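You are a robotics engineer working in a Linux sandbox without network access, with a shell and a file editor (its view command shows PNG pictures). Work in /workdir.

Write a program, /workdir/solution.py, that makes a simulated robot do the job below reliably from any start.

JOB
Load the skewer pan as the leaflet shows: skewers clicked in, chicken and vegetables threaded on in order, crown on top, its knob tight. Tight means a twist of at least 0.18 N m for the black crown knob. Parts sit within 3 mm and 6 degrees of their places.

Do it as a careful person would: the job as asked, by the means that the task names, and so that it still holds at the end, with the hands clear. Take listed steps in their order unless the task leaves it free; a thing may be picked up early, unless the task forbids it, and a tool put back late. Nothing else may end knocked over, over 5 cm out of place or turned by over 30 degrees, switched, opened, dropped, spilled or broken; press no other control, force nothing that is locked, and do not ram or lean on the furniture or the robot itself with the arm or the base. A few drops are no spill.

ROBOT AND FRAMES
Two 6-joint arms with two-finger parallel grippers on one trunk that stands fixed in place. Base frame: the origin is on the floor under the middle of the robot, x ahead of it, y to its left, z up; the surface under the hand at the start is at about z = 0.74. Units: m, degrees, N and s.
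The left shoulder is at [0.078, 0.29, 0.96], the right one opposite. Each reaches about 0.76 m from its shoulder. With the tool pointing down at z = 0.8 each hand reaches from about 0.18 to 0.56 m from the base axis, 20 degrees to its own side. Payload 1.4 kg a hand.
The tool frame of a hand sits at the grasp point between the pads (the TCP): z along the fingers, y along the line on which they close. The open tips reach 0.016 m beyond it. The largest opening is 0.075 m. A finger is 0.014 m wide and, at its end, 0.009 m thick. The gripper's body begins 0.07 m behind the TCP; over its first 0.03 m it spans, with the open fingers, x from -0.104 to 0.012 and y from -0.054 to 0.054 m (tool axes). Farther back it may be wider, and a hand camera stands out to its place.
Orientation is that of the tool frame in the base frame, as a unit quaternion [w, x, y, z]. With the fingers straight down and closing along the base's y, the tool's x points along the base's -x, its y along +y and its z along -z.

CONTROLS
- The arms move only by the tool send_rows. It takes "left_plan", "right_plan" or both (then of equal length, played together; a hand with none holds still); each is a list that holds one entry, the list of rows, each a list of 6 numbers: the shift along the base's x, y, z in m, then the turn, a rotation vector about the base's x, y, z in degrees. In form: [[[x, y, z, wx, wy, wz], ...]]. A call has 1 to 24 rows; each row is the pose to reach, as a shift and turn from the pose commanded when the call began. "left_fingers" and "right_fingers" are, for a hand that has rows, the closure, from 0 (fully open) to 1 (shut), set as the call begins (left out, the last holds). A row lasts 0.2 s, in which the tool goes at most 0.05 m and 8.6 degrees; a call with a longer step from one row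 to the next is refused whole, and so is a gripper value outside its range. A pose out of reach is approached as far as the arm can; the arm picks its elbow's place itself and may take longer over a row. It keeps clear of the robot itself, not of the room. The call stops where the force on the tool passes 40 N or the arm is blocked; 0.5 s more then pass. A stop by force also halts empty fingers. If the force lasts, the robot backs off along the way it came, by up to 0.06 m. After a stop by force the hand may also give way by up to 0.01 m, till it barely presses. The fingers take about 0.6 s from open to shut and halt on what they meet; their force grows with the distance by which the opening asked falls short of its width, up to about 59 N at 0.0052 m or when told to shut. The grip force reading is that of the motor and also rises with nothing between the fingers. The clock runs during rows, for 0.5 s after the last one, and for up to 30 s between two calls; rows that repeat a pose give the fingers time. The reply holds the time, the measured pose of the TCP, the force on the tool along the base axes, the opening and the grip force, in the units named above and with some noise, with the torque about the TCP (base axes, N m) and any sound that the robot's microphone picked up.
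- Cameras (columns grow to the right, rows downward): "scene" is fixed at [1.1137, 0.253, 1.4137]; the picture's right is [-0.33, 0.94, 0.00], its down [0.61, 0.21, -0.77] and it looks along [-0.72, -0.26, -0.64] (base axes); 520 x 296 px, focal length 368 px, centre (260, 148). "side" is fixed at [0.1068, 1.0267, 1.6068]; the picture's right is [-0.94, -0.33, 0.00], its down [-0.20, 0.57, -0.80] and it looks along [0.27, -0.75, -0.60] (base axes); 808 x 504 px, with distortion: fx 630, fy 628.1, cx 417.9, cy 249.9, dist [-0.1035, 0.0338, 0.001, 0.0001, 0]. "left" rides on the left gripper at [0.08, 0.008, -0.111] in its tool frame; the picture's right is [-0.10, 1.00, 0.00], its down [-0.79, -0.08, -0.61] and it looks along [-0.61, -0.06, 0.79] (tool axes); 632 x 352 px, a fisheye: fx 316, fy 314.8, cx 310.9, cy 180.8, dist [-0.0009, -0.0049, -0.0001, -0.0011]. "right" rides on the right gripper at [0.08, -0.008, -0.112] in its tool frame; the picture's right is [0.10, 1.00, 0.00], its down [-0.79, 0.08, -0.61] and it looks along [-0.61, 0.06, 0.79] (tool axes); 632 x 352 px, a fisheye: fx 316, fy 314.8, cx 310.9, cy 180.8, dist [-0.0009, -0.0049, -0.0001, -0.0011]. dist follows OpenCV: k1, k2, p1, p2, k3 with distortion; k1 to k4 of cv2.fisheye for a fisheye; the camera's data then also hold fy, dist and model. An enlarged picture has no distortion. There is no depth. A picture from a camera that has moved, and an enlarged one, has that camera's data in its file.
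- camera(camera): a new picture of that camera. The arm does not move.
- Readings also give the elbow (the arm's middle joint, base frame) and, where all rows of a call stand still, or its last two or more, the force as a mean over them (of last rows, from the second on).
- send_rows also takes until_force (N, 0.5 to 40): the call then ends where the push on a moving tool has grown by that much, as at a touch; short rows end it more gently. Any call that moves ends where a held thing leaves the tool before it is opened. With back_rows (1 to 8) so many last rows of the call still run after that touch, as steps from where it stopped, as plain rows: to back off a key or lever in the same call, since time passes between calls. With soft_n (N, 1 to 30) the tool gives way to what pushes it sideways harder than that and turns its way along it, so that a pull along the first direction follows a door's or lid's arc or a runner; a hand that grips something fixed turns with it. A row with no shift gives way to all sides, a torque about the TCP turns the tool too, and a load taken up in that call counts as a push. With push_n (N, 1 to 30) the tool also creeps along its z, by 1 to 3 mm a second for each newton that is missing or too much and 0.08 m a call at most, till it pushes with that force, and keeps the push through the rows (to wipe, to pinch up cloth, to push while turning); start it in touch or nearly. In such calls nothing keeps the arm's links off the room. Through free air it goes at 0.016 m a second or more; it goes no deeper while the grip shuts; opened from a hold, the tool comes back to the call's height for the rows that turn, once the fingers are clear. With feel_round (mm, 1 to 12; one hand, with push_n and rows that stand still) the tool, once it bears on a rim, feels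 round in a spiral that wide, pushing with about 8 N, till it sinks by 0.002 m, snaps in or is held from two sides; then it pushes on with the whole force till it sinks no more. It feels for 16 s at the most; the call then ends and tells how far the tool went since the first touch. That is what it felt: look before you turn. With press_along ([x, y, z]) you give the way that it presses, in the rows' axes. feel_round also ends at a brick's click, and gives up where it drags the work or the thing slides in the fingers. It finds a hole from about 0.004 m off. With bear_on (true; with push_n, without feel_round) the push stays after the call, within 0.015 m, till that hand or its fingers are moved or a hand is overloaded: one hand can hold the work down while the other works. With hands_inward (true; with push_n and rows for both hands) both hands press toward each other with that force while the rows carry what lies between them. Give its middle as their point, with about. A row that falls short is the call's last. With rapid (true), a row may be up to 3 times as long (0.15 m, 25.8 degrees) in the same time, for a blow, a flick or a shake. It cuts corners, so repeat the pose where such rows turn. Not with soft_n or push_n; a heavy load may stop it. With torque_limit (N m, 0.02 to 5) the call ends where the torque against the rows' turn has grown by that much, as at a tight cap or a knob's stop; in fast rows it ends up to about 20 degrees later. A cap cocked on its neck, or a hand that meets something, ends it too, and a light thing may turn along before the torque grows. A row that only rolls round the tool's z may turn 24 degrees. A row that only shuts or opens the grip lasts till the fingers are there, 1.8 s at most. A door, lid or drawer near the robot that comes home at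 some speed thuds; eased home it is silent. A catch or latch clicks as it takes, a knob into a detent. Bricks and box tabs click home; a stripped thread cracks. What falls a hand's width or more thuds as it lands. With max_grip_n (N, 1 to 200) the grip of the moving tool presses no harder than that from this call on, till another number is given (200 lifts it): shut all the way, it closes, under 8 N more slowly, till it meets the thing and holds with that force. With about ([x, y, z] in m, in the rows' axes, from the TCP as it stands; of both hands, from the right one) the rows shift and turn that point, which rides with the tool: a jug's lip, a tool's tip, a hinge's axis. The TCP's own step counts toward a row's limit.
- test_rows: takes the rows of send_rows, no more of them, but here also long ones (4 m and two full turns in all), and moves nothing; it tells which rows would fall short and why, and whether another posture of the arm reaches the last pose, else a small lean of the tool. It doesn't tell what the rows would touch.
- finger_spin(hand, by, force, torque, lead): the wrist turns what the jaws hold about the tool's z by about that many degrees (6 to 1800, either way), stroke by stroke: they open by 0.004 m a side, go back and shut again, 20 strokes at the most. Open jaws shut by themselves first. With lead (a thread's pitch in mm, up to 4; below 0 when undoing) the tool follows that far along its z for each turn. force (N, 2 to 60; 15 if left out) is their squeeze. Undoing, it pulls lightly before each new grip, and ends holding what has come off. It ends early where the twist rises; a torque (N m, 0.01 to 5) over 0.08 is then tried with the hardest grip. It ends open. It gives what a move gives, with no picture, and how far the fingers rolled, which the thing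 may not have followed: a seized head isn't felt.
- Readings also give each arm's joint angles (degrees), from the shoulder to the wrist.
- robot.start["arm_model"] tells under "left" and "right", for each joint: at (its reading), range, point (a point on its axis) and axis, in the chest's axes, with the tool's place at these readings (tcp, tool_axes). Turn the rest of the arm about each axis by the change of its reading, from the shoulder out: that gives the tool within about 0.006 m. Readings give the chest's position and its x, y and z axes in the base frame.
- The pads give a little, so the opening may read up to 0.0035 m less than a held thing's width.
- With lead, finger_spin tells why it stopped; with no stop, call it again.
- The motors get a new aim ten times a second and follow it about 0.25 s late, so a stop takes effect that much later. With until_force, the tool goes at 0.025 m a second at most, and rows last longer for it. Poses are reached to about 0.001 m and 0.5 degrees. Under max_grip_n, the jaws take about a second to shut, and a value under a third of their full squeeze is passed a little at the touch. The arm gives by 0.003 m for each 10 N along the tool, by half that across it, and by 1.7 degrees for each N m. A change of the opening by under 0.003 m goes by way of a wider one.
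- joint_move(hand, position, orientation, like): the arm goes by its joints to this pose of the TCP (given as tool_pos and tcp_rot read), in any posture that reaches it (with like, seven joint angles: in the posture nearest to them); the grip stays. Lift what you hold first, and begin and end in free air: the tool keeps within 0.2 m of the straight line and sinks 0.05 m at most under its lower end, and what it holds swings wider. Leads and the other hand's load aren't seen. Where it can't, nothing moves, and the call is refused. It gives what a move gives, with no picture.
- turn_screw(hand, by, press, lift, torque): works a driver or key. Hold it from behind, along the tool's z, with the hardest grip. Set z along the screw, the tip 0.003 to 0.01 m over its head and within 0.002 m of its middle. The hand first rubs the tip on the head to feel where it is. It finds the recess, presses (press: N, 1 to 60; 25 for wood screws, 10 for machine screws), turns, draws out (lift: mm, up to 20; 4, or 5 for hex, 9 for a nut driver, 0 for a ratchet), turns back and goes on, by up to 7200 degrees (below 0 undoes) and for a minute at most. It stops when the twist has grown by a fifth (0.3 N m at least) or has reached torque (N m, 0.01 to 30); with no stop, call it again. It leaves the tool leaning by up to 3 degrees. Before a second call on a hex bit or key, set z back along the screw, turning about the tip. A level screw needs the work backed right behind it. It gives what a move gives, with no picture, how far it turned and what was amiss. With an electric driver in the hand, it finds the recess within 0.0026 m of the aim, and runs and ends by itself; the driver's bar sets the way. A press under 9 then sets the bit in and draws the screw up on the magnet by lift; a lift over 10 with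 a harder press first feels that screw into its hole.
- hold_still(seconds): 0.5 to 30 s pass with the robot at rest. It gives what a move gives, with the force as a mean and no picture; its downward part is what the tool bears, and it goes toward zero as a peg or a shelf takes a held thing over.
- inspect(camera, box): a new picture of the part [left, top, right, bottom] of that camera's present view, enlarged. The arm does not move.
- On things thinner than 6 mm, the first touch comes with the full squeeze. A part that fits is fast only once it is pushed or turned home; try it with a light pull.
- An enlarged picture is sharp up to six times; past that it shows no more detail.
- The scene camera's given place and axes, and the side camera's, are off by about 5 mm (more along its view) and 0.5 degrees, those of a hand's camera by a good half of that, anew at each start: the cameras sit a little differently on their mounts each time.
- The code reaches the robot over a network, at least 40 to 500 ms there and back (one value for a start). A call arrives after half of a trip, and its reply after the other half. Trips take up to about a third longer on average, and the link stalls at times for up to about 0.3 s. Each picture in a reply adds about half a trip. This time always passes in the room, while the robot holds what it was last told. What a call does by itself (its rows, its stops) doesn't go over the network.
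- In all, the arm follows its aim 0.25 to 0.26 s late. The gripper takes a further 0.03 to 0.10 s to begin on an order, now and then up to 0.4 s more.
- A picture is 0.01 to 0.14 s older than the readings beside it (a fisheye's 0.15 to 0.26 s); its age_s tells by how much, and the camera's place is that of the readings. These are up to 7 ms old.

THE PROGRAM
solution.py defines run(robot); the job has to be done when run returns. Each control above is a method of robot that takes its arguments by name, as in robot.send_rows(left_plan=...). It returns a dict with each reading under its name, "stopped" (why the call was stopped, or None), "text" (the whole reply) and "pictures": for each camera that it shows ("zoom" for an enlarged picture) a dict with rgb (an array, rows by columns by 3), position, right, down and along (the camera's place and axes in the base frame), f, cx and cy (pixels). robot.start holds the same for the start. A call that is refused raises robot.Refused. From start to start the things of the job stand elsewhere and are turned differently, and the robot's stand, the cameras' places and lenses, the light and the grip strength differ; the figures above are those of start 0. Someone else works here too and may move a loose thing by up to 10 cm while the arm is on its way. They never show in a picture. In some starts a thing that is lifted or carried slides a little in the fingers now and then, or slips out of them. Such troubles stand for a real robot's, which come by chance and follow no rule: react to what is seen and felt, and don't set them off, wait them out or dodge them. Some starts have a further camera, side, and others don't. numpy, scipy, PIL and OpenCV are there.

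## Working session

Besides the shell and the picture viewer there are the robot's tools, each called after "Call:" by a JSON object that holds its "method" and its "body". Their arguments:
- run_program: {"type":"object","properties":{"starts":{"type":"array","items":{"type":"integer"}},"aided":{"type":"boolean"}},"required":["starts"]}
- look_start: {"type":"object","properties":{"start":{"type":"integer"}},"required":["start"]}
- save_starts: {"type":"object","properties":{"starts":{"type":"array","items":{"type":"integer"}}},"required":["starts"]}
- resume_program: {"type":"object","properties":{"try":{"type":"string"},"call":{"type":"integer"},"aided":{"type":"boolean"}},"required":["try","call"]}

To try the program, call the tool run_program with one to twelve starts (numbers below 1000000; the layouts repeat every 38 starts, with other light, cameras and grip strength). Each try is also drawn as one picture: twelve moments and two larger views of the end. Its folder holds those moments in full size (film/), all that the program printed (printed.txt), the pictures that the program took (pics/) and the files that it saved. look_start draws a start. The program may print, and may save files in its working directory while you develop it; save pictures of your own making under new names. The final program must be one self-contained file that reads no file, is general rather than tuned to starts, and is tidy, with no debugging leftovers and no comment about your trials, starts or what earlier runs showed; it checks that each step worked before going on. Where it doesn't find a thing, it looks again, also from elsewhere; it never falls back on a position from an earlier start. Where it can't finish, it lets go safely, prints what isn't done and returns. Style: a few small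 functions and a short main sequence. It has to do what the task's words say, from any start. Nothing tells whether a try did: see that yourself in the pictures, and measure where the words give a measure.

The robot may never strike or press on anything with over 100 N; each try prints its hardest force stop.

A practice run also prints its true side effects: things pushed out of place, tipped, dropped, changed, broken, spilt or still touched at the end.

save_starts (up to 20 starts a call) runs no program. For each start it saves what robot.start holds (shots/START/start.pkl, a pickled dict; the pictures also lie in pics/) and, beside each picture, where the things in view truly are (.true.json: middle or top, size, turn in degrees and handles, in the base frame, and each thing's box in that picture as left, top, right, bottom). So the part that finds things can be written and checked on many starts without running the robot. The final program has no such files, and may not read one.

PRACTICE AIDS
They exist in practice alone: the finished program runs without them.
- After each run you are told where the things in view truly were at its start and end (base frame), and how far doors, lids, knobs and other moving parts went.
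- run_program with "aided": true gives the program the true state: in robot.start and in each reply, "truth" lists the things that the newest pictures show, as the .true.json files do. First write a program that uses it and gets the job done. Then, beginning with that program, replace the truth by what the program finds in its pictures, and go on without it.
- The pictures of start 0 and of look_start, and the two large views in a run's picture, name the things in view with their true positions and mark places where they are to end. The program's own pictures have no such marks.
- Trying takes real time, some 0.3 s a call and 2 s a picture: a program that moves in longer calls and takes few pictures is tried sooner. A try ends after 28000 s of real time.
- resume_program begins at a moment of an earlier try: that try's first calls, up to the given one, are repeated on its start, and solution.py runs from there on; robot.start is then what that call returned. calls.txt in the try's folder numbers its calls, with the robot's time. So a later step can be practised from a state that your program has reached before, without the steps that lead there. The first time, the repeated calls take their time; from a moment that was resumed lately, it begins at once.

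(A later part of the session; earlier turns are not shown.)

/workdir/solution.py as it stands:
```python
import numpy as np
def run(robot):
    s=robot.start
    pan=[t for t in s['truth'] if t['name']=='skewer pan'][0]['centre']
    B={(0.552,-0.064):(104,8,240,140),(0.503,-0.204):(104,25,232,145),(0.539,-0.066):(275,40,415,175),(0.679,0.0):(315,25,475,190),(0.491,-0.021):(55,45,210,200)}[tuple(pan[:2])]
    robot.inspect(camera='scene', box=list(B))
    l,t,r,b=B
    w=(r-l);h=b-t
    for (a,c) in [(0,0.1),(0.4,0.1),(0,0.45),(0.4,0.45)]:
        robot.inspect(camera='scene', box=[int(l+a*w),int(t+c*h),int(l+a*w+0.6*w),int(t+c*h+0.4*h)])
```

Call:
{"method": "run_program", "body": {"starts": [32,16,26,15], "aided": true}}

```text
start 32: the program ran to its end; ended at 2 s after 5 calls; force stops 0; side effects: none; picture: runs/005_start32/film.png
truly, at the start (base frame, m): skewer pan middle [0.552, -0.064, 0.821], turned -80.0 degrees; squash round middle [0.258, 0.413, 0.751], turned -46.0 degrees; chicken chunk middle [0.295, -0.046, 0.751], turned -78.0 degrees; courgette round middle [0.486, 0.169, 0.761], turned 7.0 degrees; carrot round middle [0.358, 0.307, 0.761], turned -176.0 degrees; courgette round middle [0.266, 0.244, 0.751], turned 97.0 degrees; chicken chunk middle [0.331, 0.459, 0.751], turned -95.0 degrees; courgette round middle [0.446, 0.249, 0.761], turned 71.0 degrees; squash round middle [0.592, 0.162, 0.751], turned 149.0 degrees; carrot round middle [0.274, 0.167, 0.751], turned 176.0 degrees; chicken chunk middle [0.433, 0.39, 0.761], turned -163.0 degrees; carrot round middle [0.333, 0.24, 0.761], turned 84.0 degrees; squash round middle [0.611, 0.312, 0.751], turned 135.0 degrees; three-armed crown middle [0.34,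 -0.162, 0.749], turned -90.0 degrees; steel skewer middle [0.387, 0.064, 0.823], turned -95.0 degrees; steel skewer middle [0.383, 0.019, 0.823], turned -95.0 degrees
truly, at the end (base frame, m): skewer pan middle [0.552, -0.064, 0.821], turned -80.0 degrees; squash round middle [0.258, 0.413, 0.751], turned -46.0 degrees; chicken chunk middle [0.295, -0.046, 0.751], turned -78.0 degrees; courgette round middle [0.486, 0.169, 0.761], turned 7.0 degrees; carrot round middle [0.358, 0.307, 0.761], turned -176.0 degrees; courgette round middle [0.266, 0.244, 0.751], turned 97.0 degrees; chicken chunk middle [0.331, 0.459, 0.751], turned -95.0 degrees; courgette round middle [0.446, 0.249, 0.761], turned 71.0 degrees; squash round middle [0.592, 0.162, 0.751], turned 149.0 degrees; carrot round middle [0.274, 0.167, 0.751], turned 176.0 degrees; chicken chunk middle [0.433, 0.39, 0.761], turned -163.0 degrees; carrot round middle [0.333, 0.24, 0.761], turned 84.0 degrees; squash round middle [0.611, 0.312, 0.751], turned 135.0 degrees; three-armed crown middle [0.34, -0.162, 0.749], turned -90.0 degrees; steel skewer middle [0.387, 0.064, 0.823], turned -95.0 degrees; steel skewer middle [0.383, 0.019, 0.823], turned -95.0 degrees

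start 16: the program ran to its end; ended at 1 s after 5 calls; force stops 0; side effects: none; picture: runs/005_start16/film.png
truly, at the start (base frame, m): skewer pan middle [0.503, -0.204, 0.821], turned -77.0 degrees; squash round middle [0.273, -0.035, 0.751], turned -61.0 degrees; chicken chunk middle [0.239, 0.37, 0.751], turned -80.0 degrees; courgette round middle [0.631, 0.199, 0.751], turned 17.0 degrees; carrot round middle [0.307, 0.366, 0.751], turned -41.0 degrees; courgette round middle [0.513, 0.218, 0.751], turned 57.0 degrees; chicken chunk middle [0.376, 0.353, 0.751], turned 116.0 degrees; courgette round middle [0.287, 0.271, 0.761], turned -49.0 degrees; squash round middle [0.399, 0.267, 0.761], turned 142.0 degrees; carrot round middle [0.461, 0.137, 0.761], turned -88.0 degrees; chicken chunk middle [0.468, 0.289, 0.761], turned -167.0 degrees; carrot round middle [0.222, 0.155, 0.751], turned 50.0 degrees; squash round middle [0.478, 0.028, 0.761], turned -71.0 degrees; three-armed crown middle [0.275, -0.346, 0.749], turned -93.0 degrees; steel skewer middle [0.247, -0.108, 0.823], turned -85.0 degrees; steel skewer middle [0.251, -0.153, 0.823], turned -85.0 degrees
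truly, at the end (base frame, m): skewer pan middle [0.503, -0.204, 0.821], turned -77.0 degrees; squash round middle [0.273, -0.035, 0.751], turned -61.0 degrees; chicken chunk middle [0.239, 0.37, 0.751], turned -80.0 degrees; courgette round middle [0.631, 0.199, 0.751], turned 17.0 degrees; carrot round middle [0.307, 0.366, 0.751], turned -41.0 degrees; courgette round middle [0.513, 0.218, 0.751], turned 57.0 degrees; chicken chunk middle [0.376, 0.353, 0.751], turned 116.0 degrees; courgette round middle [0.287, 0.271, 0.761], turned -49.0 degrees; squash round middle [0.399, 0.267, 0.761], turned 142.0 degrees; carrot round middle [0.461, 0.137, 0.761], turned -88.0 degrees; chicken chunk middle [0.468, 0.289, 0.761], turned -167.0 degrees; carrot round middle [0.222, 0.155, 0.751], turned 50.0 degrees; squash round middle [0.478, 0.028, 0.761], turned -71.0 degrees; three-armed crown middle [0.275, -0.346, 0.749], turned -93.0 degrees; steel skewer middle [0.247, -0.108, 0.823], turned -85.0 degrees; steel skewer middle [0.251, -0.153, 0.823], turned -85.0 degrees

start 26: the program ran to its end; ended at 2 s after 5 calls; force stops 0; side effects: none; picture: runs/005_start26/film.png
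truly, at the start (base frame, m): skewer pan middle [0.539, -0.066, 0.821], turned -87.0 degrees; squash round middle [0.503, 0.146, 0.761], turned -6.0 degrees; chicken chunk middle [0.561, 0.286, 0.751], turned -5.0 degrees; courgette round middle [0.485, 0.284, 0.761], turned -3.0 degrees; carrot round middle [0.554, 0.449, 0.751], turned -41.0 degrees; courgette round middle [0.602, 0.15, 0.751], turned -66.0 degrees; chicken chunk middle [0.29, 0.314, 0.757], turned 53.0 degrees; courgette round middle [0.675, 0.461, 0.751], turned -146.0 degrees; squash round middle [0.305, 0.225, 0.761], turned -32.0 degrees; carrot round middle [0.355, 0.342, 0.761], turned 16.0 degrees; chicken chunk middle [0.393, 0.463, 0.751], turned 88.0 degrees; carrot round middle [0.35, 0.396, 0.761], turned 72.0 degrees; squash round middle [0.613, 0.37, 0.751], turned 135.0 degrees; three-armed crown middle [0.342, -0.235, 0.749], turned -79.0 degrees; steel skewer middle [0.354, -0.01, 0.823], turned -120.0 degrees; steel skewer middle [0.332, -0.049, 0.823], turned -120.0 degrees
truly, at the end (base frame, m): skewer pan middle [0.539, -0.066, 0.821], turned -87.0 degrees; squash round middle [0.503, 0.146, 0.761], turned -6.0 degrees; chicken chunk middle [0.561, 0.286, 0.751], turned -5.0 degrees; courgette round middle [0.485, 0.284, 0.761], turned -3.0 degrees; carrot round middle [0.554, 0.449, 0.751], turned -41.0 degrees; courgette round middle [0.602, 0.15, 0.751], turned -66.0 degrees; chicken chunk middle [0.29, 0.314, 0.757], turned 53.0 degrees; courgette round middle [0.675, 0.461, 0.751], turned -146.0 degrees; squash round middle [0.305, 0.225, 0.761], turned -32.0 degrees; carrot round middle [0.355, 0.342, 0.761], turned 16.0 degrees; chicken chunk middle [0.393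, 0.463, 0.751], turned 88.0 degrees; carrot round middle [0.35, 0.396, 0.761], turned 72.0 degrees; squash round middle [0.613, 0.37, 0.751], turned 135.0 degrees; three-armed crown middle [0.342, -0.235, 0.749], turned -79.0 degrees; steel skewer middle [0.354, -0.01, 0.823], turned -120.0 degrees; steel skewer middle [0.332, -0.049, 0.823], turned -120.0 degrees

start 15: the program ran to its end; ended at 2 s after 5 calls; force stops 0; side effects: none; picture: runs/005_start15/film.png
truly, at the start (base frame, m): skewer pan middle [0.679, 0.0, 0.821], turned -45.0 degrees; squash round middle [0.462, 0.039, 0.756], turned 67.0 degrees; chicken chunk middle [0.365, 0.228, 0.761], turned -121.0 degrees; courgette round middle [0.315, 0.322, 0.761], turned -157.0 degrees; carrot round middle [0.342, -0.024, 0.751], turned -27.0 degrees; courgette round middle [0.319, 0.076, 0.761], turned 77.0 degrees; chicken chunk middle [0.243, 0.093, 0.751], turned 53.0 degrees; courgette round middle [0.432, -0.05, 0.751], turned 5.0 degrees; squash round middle [0.543, 0.237, 0.751], turned -10.0 degrees; carrot round middle [0.479, 0.391, 0.751], turned 112.0 degrees; chicken chunk middle [0.14, 0.224, 0.751], turned 48.0 degrees; carrot round middle [0.203, 0.288, 0.751], turned -147.0 degrees; squash round middle [0.457, 0.192, 0.761], turned 30.0 degrees; three-armed crown middle [0.676, -0.257, 0.749], turned -52.0 degrees; steel skewer middle [0.521, -0.077, 0.823], turned -39.0 degrees; steel skewer middle [0.557, -0.105, 0.823], turned -39.0 degrees
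truly, at the end (base frame, m): skewer pan middle [0.679, 0.0, 0.821], turned -45.0 degrees; squash round middle [0.462, 0.039, 0.756], turned 67.0 degrees; chicken chunk middle [0.365, 0.228, 0.761], turned -121.0 degrees; courgette round middle [0.315, 0.322, 0.761], turned -157.0 degrees; carrot round middle [0.342, -0.024, 0.751], turned -27.0 degrees; courgette round middle [0.319, 0.076, 0.761], turned 77.0 degrees; chicken chunk middle [0.243, 0.093, 0.751], turned 53.0 degrees; courgette round middle [0.432, -0.05, 0.751], turned 5.0 degrees; squash round middle [0.543, 0.237, 0.751], turned -10.0 degrees; carrot round middle [0.479, 0.391, 0.751], turned 112.0 degrees; chicken chunk middle [0.14, 0.224, 0.751], turned 48.0 degrees; carrot round middle [0.203, 0.288, 0.751], turned -147.0 degrees; squash round middle [0.457, 0.192, 0.761], turned 30.0 degrees; three-armed crown middle [0.676, -0.257, 0.749], turned -52.0 degrees; steel skewer middle [0.521, -0.077, 0.823], turned -39.0 degrees; steel skewer middle [0.557, -0.105, 0.823], turned -39.0 degrees
```

```bash
cd /workdir; cat > mont.py <<'E'
import sys,cv2,numpy as np
def mont(ims,cols,out,scale=1.0,labels=None):
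    ims=[cv2.imread(i) if isinstance(i,str) else i for i in ims]
    ims=[cv2.resize(i,None,fx=scale,fy=scale,interpolation=cv2.INTER_AREA if scale<1 else cv2.INTER_CUBIC) for i in ims]
    h=max(i.shape[0] for i in ims);w=max(i.shape[1] for i in ims)
    rows=-(-len(ims)//cols)
    M=np.zeros((rows*h,cols*w,3),np.uint8)
    for k,i in enumerate(ims):
        i=i.copy()
        if labels: cv2.putText(i,str(labels[k]),(4,16),0,0.5,(0,255,255),1,cv2.LINE_AA)
        M[k//cols*h:k//cols*h+i.shape[0],k%cols*w:k%cols*w+i.shape[1]]=i
    cv2.imwrite(out,M)
if __name__=='__main__':
    fs=sys.argv[4:]
    mont(fs,int(sys.argv[2]),sys.argv[1],float(sys.argv[3]),[f.split('/')[-1][:-4] for f in fs])
E
python3 mont.py pics/m.png 2 1.5 runs/005_start{32,16,26,15}/pics/001_zoom.png;  python3 mont.py pics/m2.png 2 1.8 runs/005_start32/pics/00[2-5]_zoom.png
```

```text
(no output)
```

View /workdir/pics/m.png

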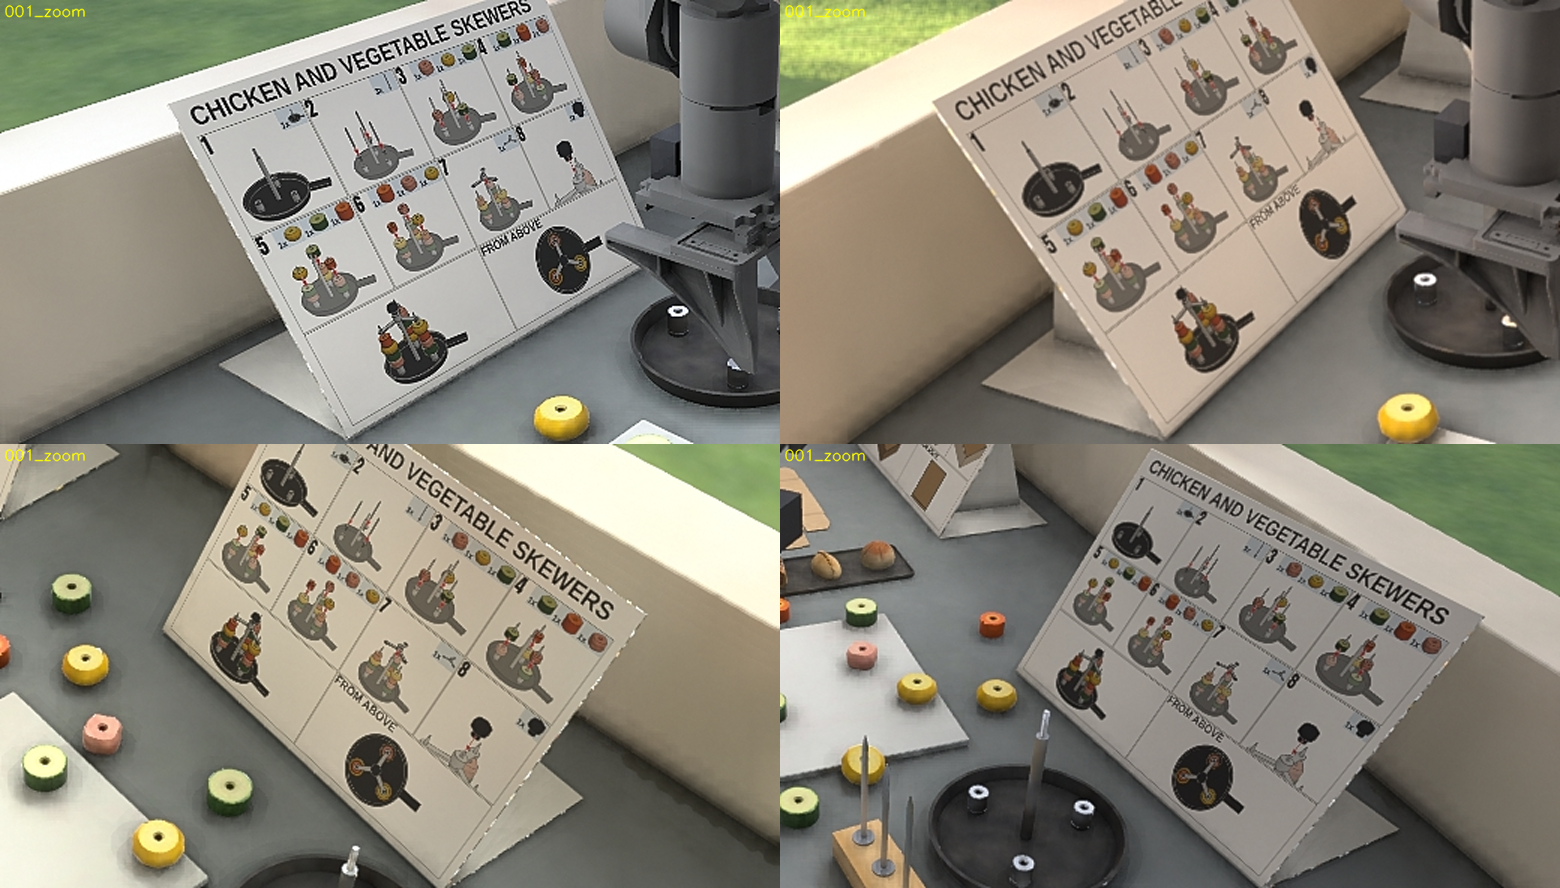

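View /workdir/pics/m2.png

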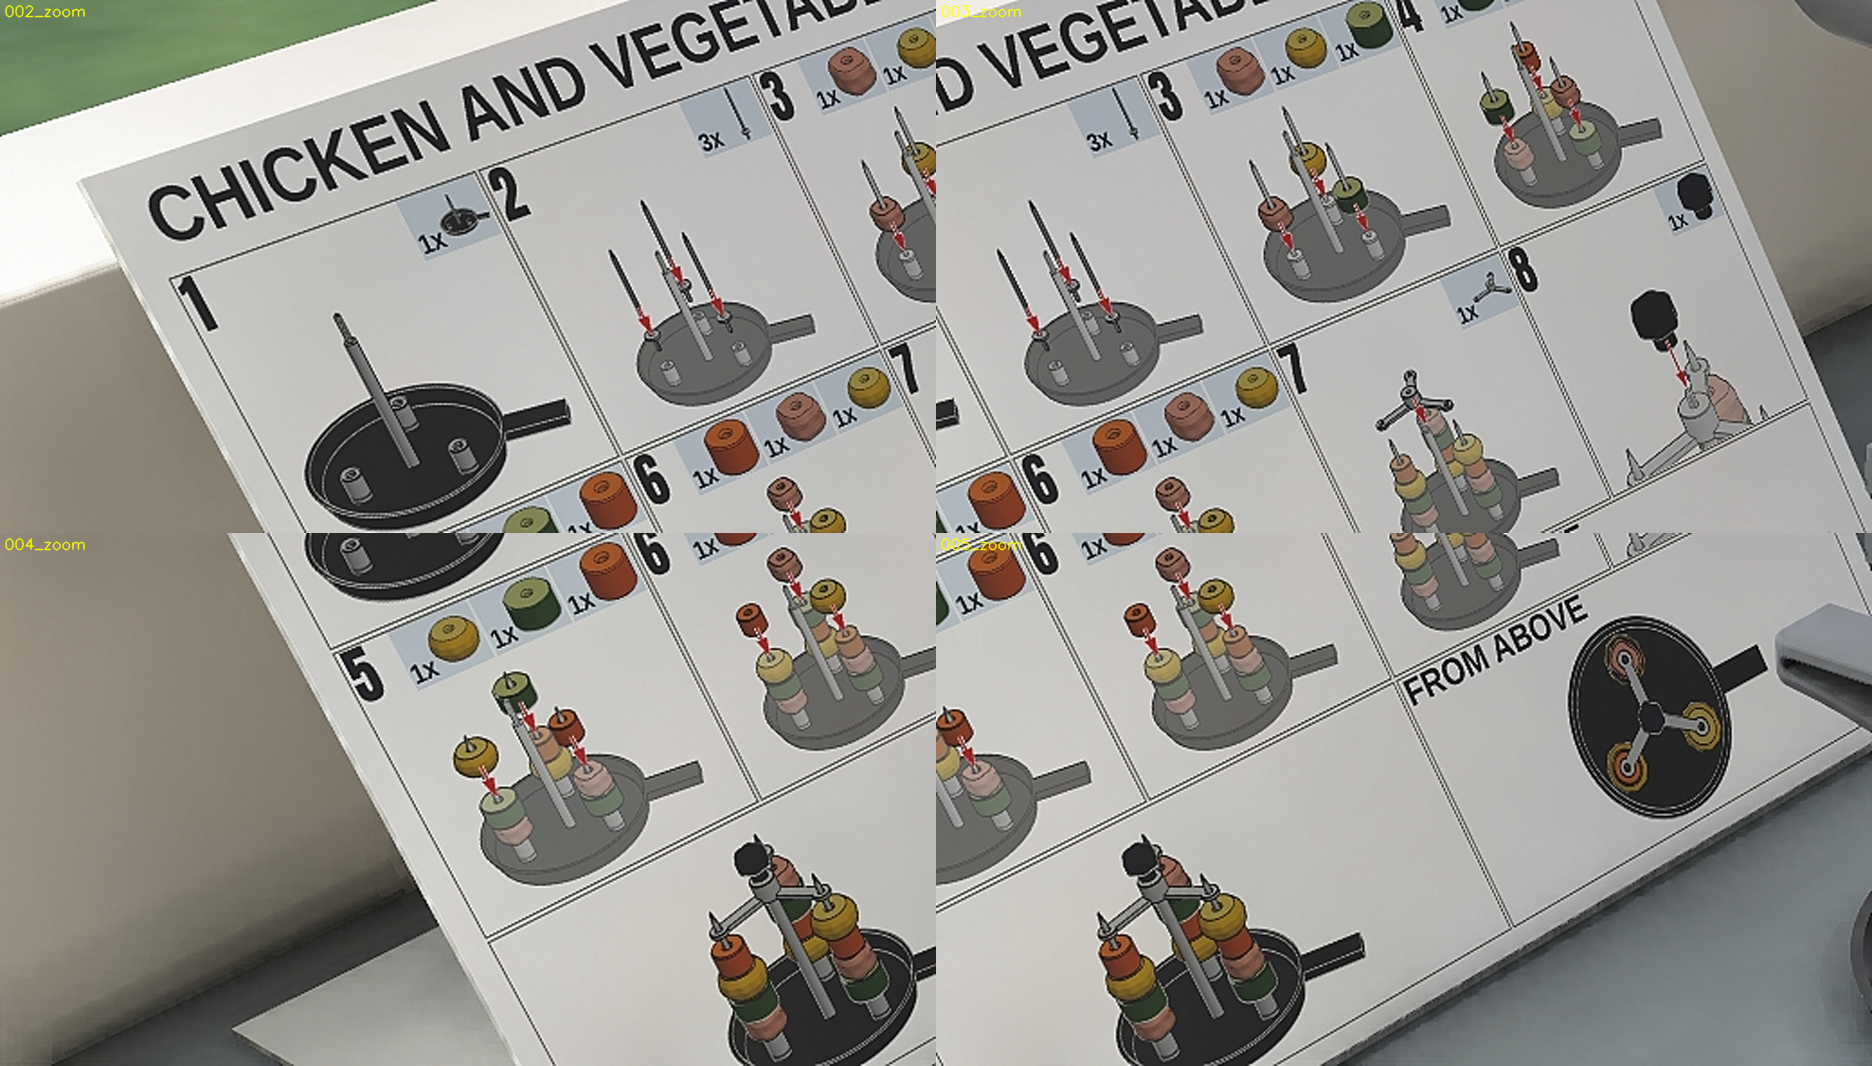

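```bash
cd /workdir
cat > kin0.py <<'E'
import numpy as np,pickle,json,glob
from scipy.spatial.transform import Rotation as R
from scipy.optimize import least_squares
AM={'left': {'at': [28.68, 11.0, 0.0, 96.87, 70.93, 90.81, 27.97], 'range': [[-148.0, 173.0], [-88.0, 118.0], [0.0, 0.0], [2.0, 175.0], [-88.0, 88.0], [2.0, 178.0], [-118.0, 118.0]], 'point': [[0.06, 0.3, -0.0409], [0.0775, 0.2904, 0.0], [0.0775, 0.2904, 0.0], [0.1217, 0.2662, 0.2592], [0.3424, 0.1455, 0.2411], [0.3785, 0.1258, 0.1679], [0.3447, 0.1448, 0.1318]], 'axis': [[0.0, 0.0, -1.0], [0.4799, 0.8773, 0.0], [0.0, 0.0, 0.0], [0.4799, 0.8773, 0.0], [0.4799, 0.8773, 0.0], [0.8771, -0.4798, 0.021], [-0.0252, -0.0023, 0.9997]], 'slides': [False, False, False, False, False, False, False], 'tcp': [0.304, 0.1457, -0.0002], 'tool_axes': [[-0.9996, 0.0122, -0.0251], [0.0121, 0.9999, 0.0026], [0.0252, 0.0023, -0.9997]]}, 'right': {'at': [17.02, 22.98, 0.0, 81.38, 74.91, 89.69, 16.4], 'range': [[-148.0, 173.0], [-88.0, 118.0], [0.0, 0.0], [2.0, 175.0], [-88.0, 88.0], [2.0, 178.0], [-118.0, 118.0]], 'point': [[0.06, -0.3, -0.0409], [0.0791, -0.2941, 0.0], [0.0791, -0.2941, 0.0], [0.1777, -0.2639, 0.243], [0.4189, -0.1901, 0.2404], [0.4575, -0.1783, 0.1669], [0.4202, -0.1895, 0.1311]], 'axis': [[0.0, 0.0, 1.0], [-0.2927, 0.9562, 0.0], [0.0, 0.0, 0.0], [-0.2927, 0.9562, 0.0], [-0.2927, 0.9562, 0.0], [-0.9561, -0.2927, -0.0128], [0.0107, 0.0089, -0.9999]], 'slides': [False, False, False, False, False, False, False], 'tcp': [0.3776, -0.1889, -0.0003], 'tool_axes': [[-0.9999, -0.0109, -0.0108], [-0.0109, 0.9999, 0.0087], [0.0107, 0.0089, -0.9999]]}}
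CH=np.array([0.0024,-0.0007,0.9588])
def fk(h,q):
    m=AM[h];Rm=np.eye(3);t=np.zeros(3)
    for i in (0,1,3,4,5,6):
        a=np.array(m['axis'][i]);a/=np.linalg.norm(a);p=np.array(m['point'][i])
        r=R.from_rotvec(a*np.radians(q[i]-m['at'][i])).as_matrix()
        t=t+Rm@(p-r@p);Rm=Rm@r
    return Rm@m['tcp']+t+CH,Rm@np.array(m['tool_axes']).T
if __name__=='__main__':
    print(fk('right',[-27.8, 11.9, 0.0, 87.1, 79.7, 90.1, -25.0]))
    for tilt in (0,10,20,30,45,60):
      out=[]
      for z in (0.755,0.80,0.86,0.92,0.96,1.0,1.05):
        rs=[]
        for a in np.arange(-88,118,0.5):
          for b in np.arange(2,175,0.5): pass
          break
        A,B=np.meshgrid(np.arange(-88,118,0.25),np.arange(2,175,0.25))
        # planar model (right arm)
        m=AM['right'];u=np.array([np.cos(np.radians(17.02)),np.sin(np.radians(17.02)),0]);P=np.array(m['point'])
        pl=lambda v:(v-P[0])@u+1j*v[2]
        s,e,w,t=pl(P[1]),pl(P[3]),pl(P[4]),pl(np.array(m['tcp']))
        da=np.radians(A-22.98);db=np.radians(B-81.38)
        dc=np.radians(-tilt+0.7)-da-db
        T=s+(e-s)*np.exp(-1j*da)+(w-e)*np.exp(-1j*(da+db))+(t-w)*np.exp(-1j*(da+db+dc))
        ok=(abs(np.degrees(dc)+74.91)<88)&(abs(T.imag+CH[2]-z)<0.002)&(T.real>0.1)
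        out.append('%.2f:%.3f-%.3f'%(z,T.real[ok].min(),T.real[ok].max()) if ok.any() else '-')
      print(tilt,out)
    print(abs(e-s),abs(w-e),t-w,s)
    for i in range(38):
        s=pickle.load(open(f'shots/{i}/start.pkl','rb'))
        T={}
        for f in glob.glob(f'shots/{i}/pics/*.true.json'):
            for t in json.load(open(f))['things']: T[(t['name'],tuple(t['centre']))]=t
        pan=[t for t in T.values() if t['name']=='skewer pan'][0]
        y=np.radians(pan['yaw']);c=np.array(pan['centre'][:2])-0.0335*np.array([np.cos(y),np.sin(y)])
        so=[c+0.055*np.array([np.cos(y+a),np.sin(y+a)]) for a in np.radians([-30,90,210])]
        ch=np.array(s['chest position']);L=ch[:2]+[0.06,0.3];Rr=ch[:2]+[0.06,-0.3]
        fd=[np.linalg.norm(np.array(t['centre'][:2])-L) for t in T.values() if 'round' in t['name'] or 'chick' in t['name']]
        print(i,ch.round(3),'R',np.round([np.linalg.norm(p-Rr) for p in so],2),'L',np.round([np.linalg.norm(p-L) for p in so],2),'food',len(fd),round(min(fd),2),np.sort(fd)[-2:].round(2),'tilt',sorted([t['tilt'] for t in T.values() if t['tilt']>3]),pan['foot_top_z'][0])
E
python3 kin0.py
```

```text
(array([ 0.31144144, -0.45341231,  0.99700363]), array([[-0.99863505,  0.04898125,  0.01932481],
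       [ 0.04865676,  0.99873277, -0.01219834],
       [-0.0199002 , -0.01132267, -0.9997357 ]]))
0 ['0.76:0.100-0.493', '0.80:0.100-0.488', '0.86:0.100-0.474', '0.92:0.100-0.443', '0.96:0.100-0.410', '1.00:0.100-0.358', '-']
10 ['0.76:0.100-0.535', '0.80:0.100-0.530', '0.86:0.100-0.516', '0.92:0.100-0.494', '0.96:0.100-0.471', '1.00:0.100-0.438', '1.05:0.144-0.365']
20 ['0.76:0.140-0.578', '0.80:0.100-0.573', '0.86:0.100-0.559', '0.92:0.100-0.539', '0.96:0.100-0.520', '1.00:0.100-0.497', '1.05:0.101-0.453']
30 ['0.76:0.185-0.619', '0.80:0.151-0.615', '0.86:0.100-0.604', '0.92:0.100-0.584', '0.96:0.100-0.567', '1.00:0.100-0.544', '1.05:0.100-0.510']
45 ['0.76:0.246-0.676', '0.80:0.235-0.675', '0.86:0.131-0.667', '0.92:0.100-0.651', '0.96:0.100-0.636', '1.00:0.100-0.617', '1.05:0.100-0.588']
60 ['0.76:0.319-0.721', '0.80:0.293-0.723', '0.86:0.269-0.720', '0.92:0.170-0.710', '0.96:0.146-0.699', '1.00:0.109-0.684', '1.05:0.100-0.661']
0.26397537712038904 0.2522511425611144 (-0.039139922461697896-0.2407j) (0.019990432889261205+0j)
0 [ 0.002 -0.001  0.959] R [0.48 0.57 0.52] L [0.66 0.7  0.61] food 12 0.23 [0.54 0.61] tilt [17, 23] 0.74
1 [-0.    -0.001  0.96 ] R [0.47 0.57 0.52] L [0.58 0.62 0.52] food 12 0.2 [0.55 0.55] tilt [19, 21, 25] 0.74
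2 [-0.    0.    0.96] R [0.37 0.46 0.4 ] L [0.58 0.59 0.5 ] food 12 0.12 [0.47 0.49] tilt [] 0.74
3 [-0.     0.001  0.961] R [0.45 0.54 0.5 ] L [0.57 0.61 0.52] food 12 0.18 [0.56 0.59] tilt [21, 26] 0.74
4 [0.   0.   0.96] R [0.36 0.46 0.4 ] L [0.63 0.66 0.57] food 12 0.14 [0.51 0.55] tilt [22] 0.74
5 [0.001 0.    0.96 ] R [0.49 0.59 0.53] L [0.65 0.68 0.59] food 12 0.23 [0.5 0.6] tilt [] 0.74
6 [-0.    -0.001  0.96 ] R [0.43 0.52 0.45] L [0.69 0.71 0.62] food 12 0.23 [0.58 0.65] tilt [20] 0.74
7 [ 0.   -0.    0.96] R [0.51 0.61 0.55] L [0.71 0.75 0.66] food 12 0.26 [0.65 0.65] tilt [22] 0.74
8 [ 0.   -0.    0.96] R [0.42 0.52 0.46] L [0.59 0.61 0.52] food 12 0.17 [0.52 0.57] tilt [28] 0.74
9 [ 0.   -0.    0.96] R [0.51 0.59 0.52] L [0.73 0.75 0.66] food 12 0.27 [0.67 0.67] tilt [] 0.74
10 [ 0.001 -0.     0.959] R [0.46 0.55 0.48] L [0.71 0.74 0.64] food 12 0.21 [0.63 0.67] tilt [28] 0.74
11 [-0.    -0.     0.959] R [0.4  0.49 0.42] L [0.67 0.69 0.6 ] food 12 0.18 [0.6 0.6] tilt [] 0.74
12 [-0.001  0.001  0.96 ] R [0.5  0.6  0.56] L [0.61 0.66 0.56] food 12 0.23 [0.54 0.58] tilt [20, 29] 0.74
13 [-0.001 -0.     0.96 ] R [0.43 0.52 0.48] L [0.63 0.68 0.58] food 12 0.19 [0.54 0.55] tilt [19] 0.74
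14 [0.   0.   0.96] R [0.47 0.56 0.53] L [0.52 0.56 0.46] food 12 0.19 [0.52 0.56] tilt [18, 25] 0.74
15 [-0.001 -0.     0.961] R [0.67 0.73 0.64] L [0.69 0.68 0.6 ] food 12 0.11 [0.49 0.51] tilt [20] 0.74
16 [ 0.001 -0.001  0.96 ] R [0.43 0.51 0.43] L [0.67 0.67 0.59] food 12 0.19 [0.5  0.58] tilt [] 0.74
17 [-0.001  0.     0.959] R [0.49 0.57 0.49] L [0.77 0.79 0.7 ] food 12 0.28 [0.64 0.69] tilt [] 0.74
18 [-0.001 -0.     0.96 ] R [0.48 0.57 0.52] L [0.69 0.72 0.63] food 12 0.22 [0.55 0.66] tilt [20] 0.74
19 [0.001 0.    0.96 ] R [0.47 0.56 0.48] L [0.67 0.67 0.58] food 12 0.24 [0.58 0.59] tilt [27, 29] 0.74
20 [-0.    -0.001  0.96 ] R [0.34 0.44 0.38] L [0.59 0.61 0.52] food 12 0.12 [0.5  0.52] tilt [30] 0.74
21 [-0.    0.    0.96] R [0.57 0.66 0.59] L [0.75 0.78 0.69] food 12 0.32 [0.67 0.72] tilt [] 0.74
22 [-0.001  0.     0.96 ] R [0.5  0.59 0.54] L [0.65 0.69 0.6 ] food 12 0.21 [0.58 0.65] tilt [26] 0.74
23 [0.   0.   0.96] R [0.49 0.59 0.55] L [0.55 0.59 0.49] food 12 0.26 [0.54 0.59] tilt [19] 0.74
24 [-0.     0.001  0.961] R [0.38 0.46 0.38] L [0.69 0.68 0.6 ] food 12 0.15 [0.56 0.62] tilt [] 0.74
25 [0.    0.001 0.96 ] R [0.56 0.65 0.58] L [0.72 0.75 0.66] food 12 0.31 [0.68 0.7 ] tilt [] 0.74
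26 [ 0.001 -0.     0.96 ] R [0.5  0.6  0.55] L [0.59 0.63 0.53] food 12 0.23 [0.56 0.63] tilt [24] 0.74
27 [ 0.   -0.    0.96] R [0.47 0.56 0.51] L [0.66 0.7  0.6 ] food 12 0.23 [0.56 0.6 ] tilt [25] 0.74
28 [ 0.001 -0.     0.959] R [0.46 0.55 0.48] L [0.67 0.69 0.6 ] food 12 0.24 [0.57 0.61] tilt [22, 24] 0.74
29 [-0.    0.    0.96] R [0.48 0.58 0.54] L [0.53 0.56 0.47] food 12 0.19 [0.51 0.52] tilt [] 0.74
30 [-0.    -0.     0.961] R [0.41 0.5  0.45] L [0.58 0.61 0.51] food 12 0.2 [0.53 0.56] tilt [] 0.74
31 [-0.    -0.001  0.96 ] R [0.55 0.64 0.57] L [0.7  0.72 0.63] food 12 0.27 [0.62 0.67] tilt [19, 23] 0.74
32 [-0.    -0.001  0.961] R [0.52 0.61 0.55] L [0.6  0.63 0.54] food 12 0.21 [0.55 0.55] tilt [] 0.74
33 [0.001 0.    0.96 ] R [0.49 0.59 0.55] L [0.52 0.56 0.46] food 12 0.23 [0.48 0.55] tilt [24] 0.74
34 [-0.    -0.     0.958] R [0.45 0.55 0.51] L [0.51 0.55 0.45] food 12 0.17 [0.53 0.55] tilt [22] 0.74
35 [-0.001 -0.     0.96 ] R [0.47 0.56 0.5 ] L [0.62 0.65 0.55] food 12 0.2 [0.51 0.6 ] tilt [22, 23] 0.74
36 [-0.    -0.001  0.96 ] R [0.47 0.56 0.49] L [0.71 0.74 0.64] food 12 0.24 [0.61 0.67] tilt [16] 0.74
37 [0.001 0.    0.96 ] R [0.48 0.58 0.52] L [0.68 0.71 0.61] food 12 0.28 [0.62 0.65] tilt [21, 22, 26] 0.74
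```

```bash
cd /workdir
cat > lib0.py <<'E'
import numpy as np, time, pickle
from scipy.spatial.transform import Rotation as Rot
DOWN=Rot.from_quat([0,1,0,0])
def rot_of(q): return Rot.from_quat([q[1],q[2],q[3],q[0]])
def tool(az,tilt=0,roll=0):
    return Rot.from_euler('z',az,degrees=True)*Rot.from_euler('y',-tilt,degrees=True)*Rot.from_euler('z',roll,degrees=True)*DOWN
class Arm:
    def __init__(s,robot,h):
        s.robot=robot;s.h=h;s.r=robot.start
        s.p=s.pos();s.R=s.rot()
        s.base=np.array([0.06,0.3 if h=='left' else -0.3])
    def pos(s): return np.array(s.r[s.h+'_tool_pos'])
    def rot(s): return rot_of(s.r[s.h+'_tcp_rot'])
    def az(s,p): return np.degrees(np.arctan2(p[1]-s.base[1],p[0]-s.base[0]))
    def send(s,poses,fingers=None,**kw):
        for i in range(0,len(poses),24):
            ch=poses[i:i+24]
            rows=[[*map(float,p-s.p),*map(float,(R*s.R.inv()).as_rotvec(degrees=True))] for p,R in ch]
            a={s.h+'_plan':[rows]}
            if fingers is not None: a[s.h+'_fingers']=fingers
            s.r=s.robot.send_rows(**a,**kw)
            s.p,s.R=ch[-1]
            if s.r['stopped']: print('STOP',s.r['stopped']);break
        return s.r
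    def go(s,p,R=None,step=0.03,hold=0,**kw):
        p=np.array(p,float);R=s.R if R is None else R
        w=(R*s.R.inv()).as_rotvec()
        n=max(1,int(np.ceil(max(np.linalg.norm(p-s.p)/step,np.degrees(np.linalg.norm(w))/8))))
        poses=[(s.p+(p-s.p)*k/n,Rot.from_rotvec(w*k/n)*s.R) for k in range(1,n+1)]+[(p,R)]*hold
        return s.send(poses,**kw)
    def show(s,tag=''):
        r=s.r;h=s.h
        print(tag,'t',r['clock'],'cmd',s.p.round(4),'err mm',((s.pos()-s.p)*1000).round(1),'rot',(s.rot()*s.R.inv()).as_rotvec(degrees=True).round(1),'F',r[h+'_wrist_force'],'T',r[h+'_torque'],'gap',r[h+'_finger_gap'],r[h+'_finger_force'],'q',r[h+'_joint angles'])
E
cat lib0.py > solution.py; cat >> solution.py <<'E'
def run(robot):
    A=Arm(robot,'right')
    t0=time.time()
    p=np.array([0.45,-0.25,0.95])
    r=A.go(p,tool(A.az(p),20));print(r['text']);print(list(r['pictures']));A.show()
    print(time.time()-t0)
    A.go(p,hold=3);A.show('hold')
    for ax in range(3):
        e=np.eye(3)[ax]
        for k in [1,2,3,4,5,6,7,8,7,6,5,4,3,2,1,0,-1,-2,-3,-4,0]:
            A.go(p+e*k*0.001);A.show('ax%d %d'%(ax,k))
    print(time.time()-t0)
    r=robot.camera(camera='right');print(time.time()-t0)
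    r=robot.inspect(camera='right',box=[260,150,365,209]);print(time.time()-t0)
    r=robot.inspect(camera='right',box=[100,0,400,170]);print(time.time()-t0)
    r=robot.inspect(camera='scene',box=[130,60,260,200]);print(time.time()-t0)
E
```

```text
(no output)
```

Call:
{"method": "run_program", "body": {"starts": [0]}}

```text
start 0: the program ran to its end; ended at 73 s after 69 calls; force stops 0; side effects: none; picture: runs/006_start0/film.png
truly, at the start (base frame, m): skewer pan middle [0.551, -0.165, 0.821], turned -97.0 degrees; squash round middle [0.5, 0.166, 0.761], turned -84.0 degrees; chicken chunk middle [0.444, 0.419, 0.751], turned -33.0 degrees; courgette round middle [0.292, 0.334, 0.757], turned 111.0 degrees; carrot round middle [0.559, 0.088, 0.751], turned -105.0 degrees; courgette round middle [0.441, 0.076, 0.761], turned 95.0 degrees; chicken chunk middle [0.634, 0.079, 0.751], turned 67.0 degrees; courgette round middle [0.299, 0.163, 0.758], turned 1.0 degrees; squash round middle [0.385, 0.182, 0.761], turned -118.0 degrees; carrot round middle [0.511, 0.236, 0.761], turned -61.0 degrees; chicken chunk middle [0.479, 0.359, 0.761], turned -90.0 degrees; carrot round middle [0.28, 0.022, 0.751], turned 40.0 degrees; squash round middle [0.355, 0.007, 0.751], turned -80.0 degrees; three-armed crown middle [0.347, -0.294, 0.749], turned -76.0 degrees; steel skewer middle [0.325, -0.064, 0.823], turned -72.0 degrees; steel skewer middle [0.339, -0.107, 0.823], turned -72.0 degrees
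truly, at the end (base frame, m): skewer pan middle [0.551, -0.165, 0.821], turned -97.0 degrees; squash round middle [0.5, 0.166, 0.761], turned -84.0 degrees; chicken chunk middle [0.444, 0.419, 0.751], turned -33.0 degrees; courgette round middle [0.292, 0.334, 0.757], turned 111.0 degrees; carrot round middle [0.559, 0.088, 0.751], turned -105.0 degrees; courgette round middle [0.441, 0.076, 0.761], turned 95.0 degrees; chicken chunk middle [0.634, 0.079, 0.751], turned 67.0 degrees; courgette round middle [0.299, 0.163, 0.758], turned 1.0 degrees; squash round middle [0.385, 0.182, 0.761], turned -118.0 degrees; carrot round middle [0.511, 0.236, 0.761], turned -61.0 degrees; chicken chunk middle [0.479, 0.359, 0.761], turned -90.0 degrees; carrot round middle [0.28, 0.022, 0.751], turned 40.0 degrees; squash round middle [0.355, 0.007, 0.751], turned -80.0 degrees; three-armed crown middle [0.347, -0.294, 0.749], turned -76.0 degrees; steel skewer middle [0.325, -0.064, 0.823], turned -72.0 degrees; steel skewer middle [0.339, -0.107, 0.823], turned -72.0 degrees
0.1 q [7.4, 18.8, 0.0, 89.9, 52.5, 89.9, 0.4]
ax2 7 t 58.0 cmd [ 0.45  -0.25   0.957] err mm [ -1.2   0.5 -11.6] rot [-0.   1.2 -0.2] F [-1.4, 0.3, -3.4] T [0.04, -0.05, -0.06] gap 0.075 0.1 q [7.4, 18.8, 0.0, 89.9, 52.5, 89.9, 0.4]
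ax2 6 t 59.1 cmd [ 0.45  -0.25   0.956] err mm [ -1.2   0.4 -10.4] rot [-0.   1.2 -0.2] F [1.9, 0.6, -1.8] T [0.02, -0.02, -0.04] gap 0.075 0.1 q [7.4, 18.8, 0.0, 89.9, 52.5, 89.9, 0.4]
ax2 5 t 60.1 cmd [ 0.45  -0.25   0.955] err mm [-1.1  0.4 -9.3] rot [-0.   1.1 -0.2] F [2.5, 0.5, -2.2] T [-0.03, -0.01, -0.04] gap 0.075 0.0 q [7.4, 18.8, 0.0, 89.9, 52.5, 89.9, 0.4]
ax2 4 t 61.2 cmd [ 0.45  -0.25   0.954] err mm [-1.1  0.4 -8.3] rot [-0.   1.1 -0.2] F [3.5, 0.3, -0.2] T [0.02, 0.0, -0.03] gap 0.075 0.1 q [7.4, 18.8, 0.0, 89.9, 52.5, 89.9, 0.4]
ax2 3 t 62.3 cmd [ 0.45  -0.25   0.953] err mm [-1.1  0.3 -7.2] rot [-0.   1.1 -0.2] F [3.1, 0.6, 0.5] T [-0.02, 0.05, -0.04] gap 0.075 0.0 q [7.4, 18.8, 0.0, 89.9, 52.5, 89.9, 0.4]
ax2 2 t 63.4 cmd [ 0.45  -0.25   0.952] err mm [-1.1  0.3 -6.2] rot [-0.   1.1 -0.2] F [4.1, 0.6, -0.3] T [0.01, 0.0, -0.04] gap 0.075 0.1 q [7.4, 18.8, 0.0, 89.9, 52.5, 89.9, 0.4]
ax2 1 t 64.4 cmd [ 0.45  -0.25   0.951] err mm [-1.1  0.4 -5.3] rot [-0.   1.1 -0.2] F [3.0, 0.7, 0.6] T [0.02, 0.08, -0.05] gap 0.075 0.0 q [7.4, 18.8, 0.0, 89.9, 52.5, 89.9, 0.4]
ax2 0 t 65.5 cmd [ 0.45 -0.25  0.95] err mm [-1.1  0.4 -4.2] rot [-0.   1.1 -0.2] F [6.2, 0.6, 2.1] T [0.01, 0.08, -0.03] gap 0.075 0.1 q [7.4, 18.8, 0.0, 89.9, 52.4, 89.9, 0.4]
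ax2 -1 t 66.5 cmd [ 0.45  -0.25   0.949] err mm [-1.1  0.4 -3.3] rot [-0.   1.1 -0.2] F [4.9, 1.9, 1.2] T [0.02, 0.1, -0.08] gap 0.075 0.0 q [7.4, 18.8, 0.0, 89.9, 52.4, 89.9, 0.4]
ax2 -2 t 67.6 cmd [ 0.45  -0.25   0.948] err mm [-0.9  0.5 -2.4] rot [ 0.1  1.  -0.3] F [4.8, 0.7, 2.5] T [-0.02, 0.13, -0.01] gap 0.075 0.1 q [7.4, 18.8, 0.0, 89.9, 52.3, 89.9, 0.4]
ax2 -3 t 68.6 cmd [ 0.45  -0.25   0.947] err mm [-0.8  0.1 -1.2] rot [ 0.1  1.  -0.3] F [6.7, 0.2, 1.8] T [0.01, 0.14, 0.0] gap 0.075 0.1 q [7.4, 18.7, 0.0, 90.2, 52.0, 89.9, 0.4]
ax2 -4 t 69.7 cmd [ 0.45  -0.25   0.946] err mm [-0.6  0.  -0.5] rot [ 0.1  1.  -0.2] F [5.9, 1.9, 3.3] T [0.0, 0.08, -0.03] gap 0.075 0.1 q [7.4, 18.7, 0.0, 90.3, 51.8, 89.9, 0.4]
ax2 0 t 70.9 cmd [ 0.45 -0.25  0.95] err mm [-0.6 -0.1 -4.4] rot [ 0.1  1.  -0.2] F [5.5, 1.4, 1.0] T [0.01, 0.05, -0.07] gap 0.075 0.0 q [7.4, 18.7, 0.0, 90.3, 51.9, 89.9, 0.4]
37.650461196899414
39.28167653083801
40.38169765472412
41.44044351577759
41.86813807487488
```

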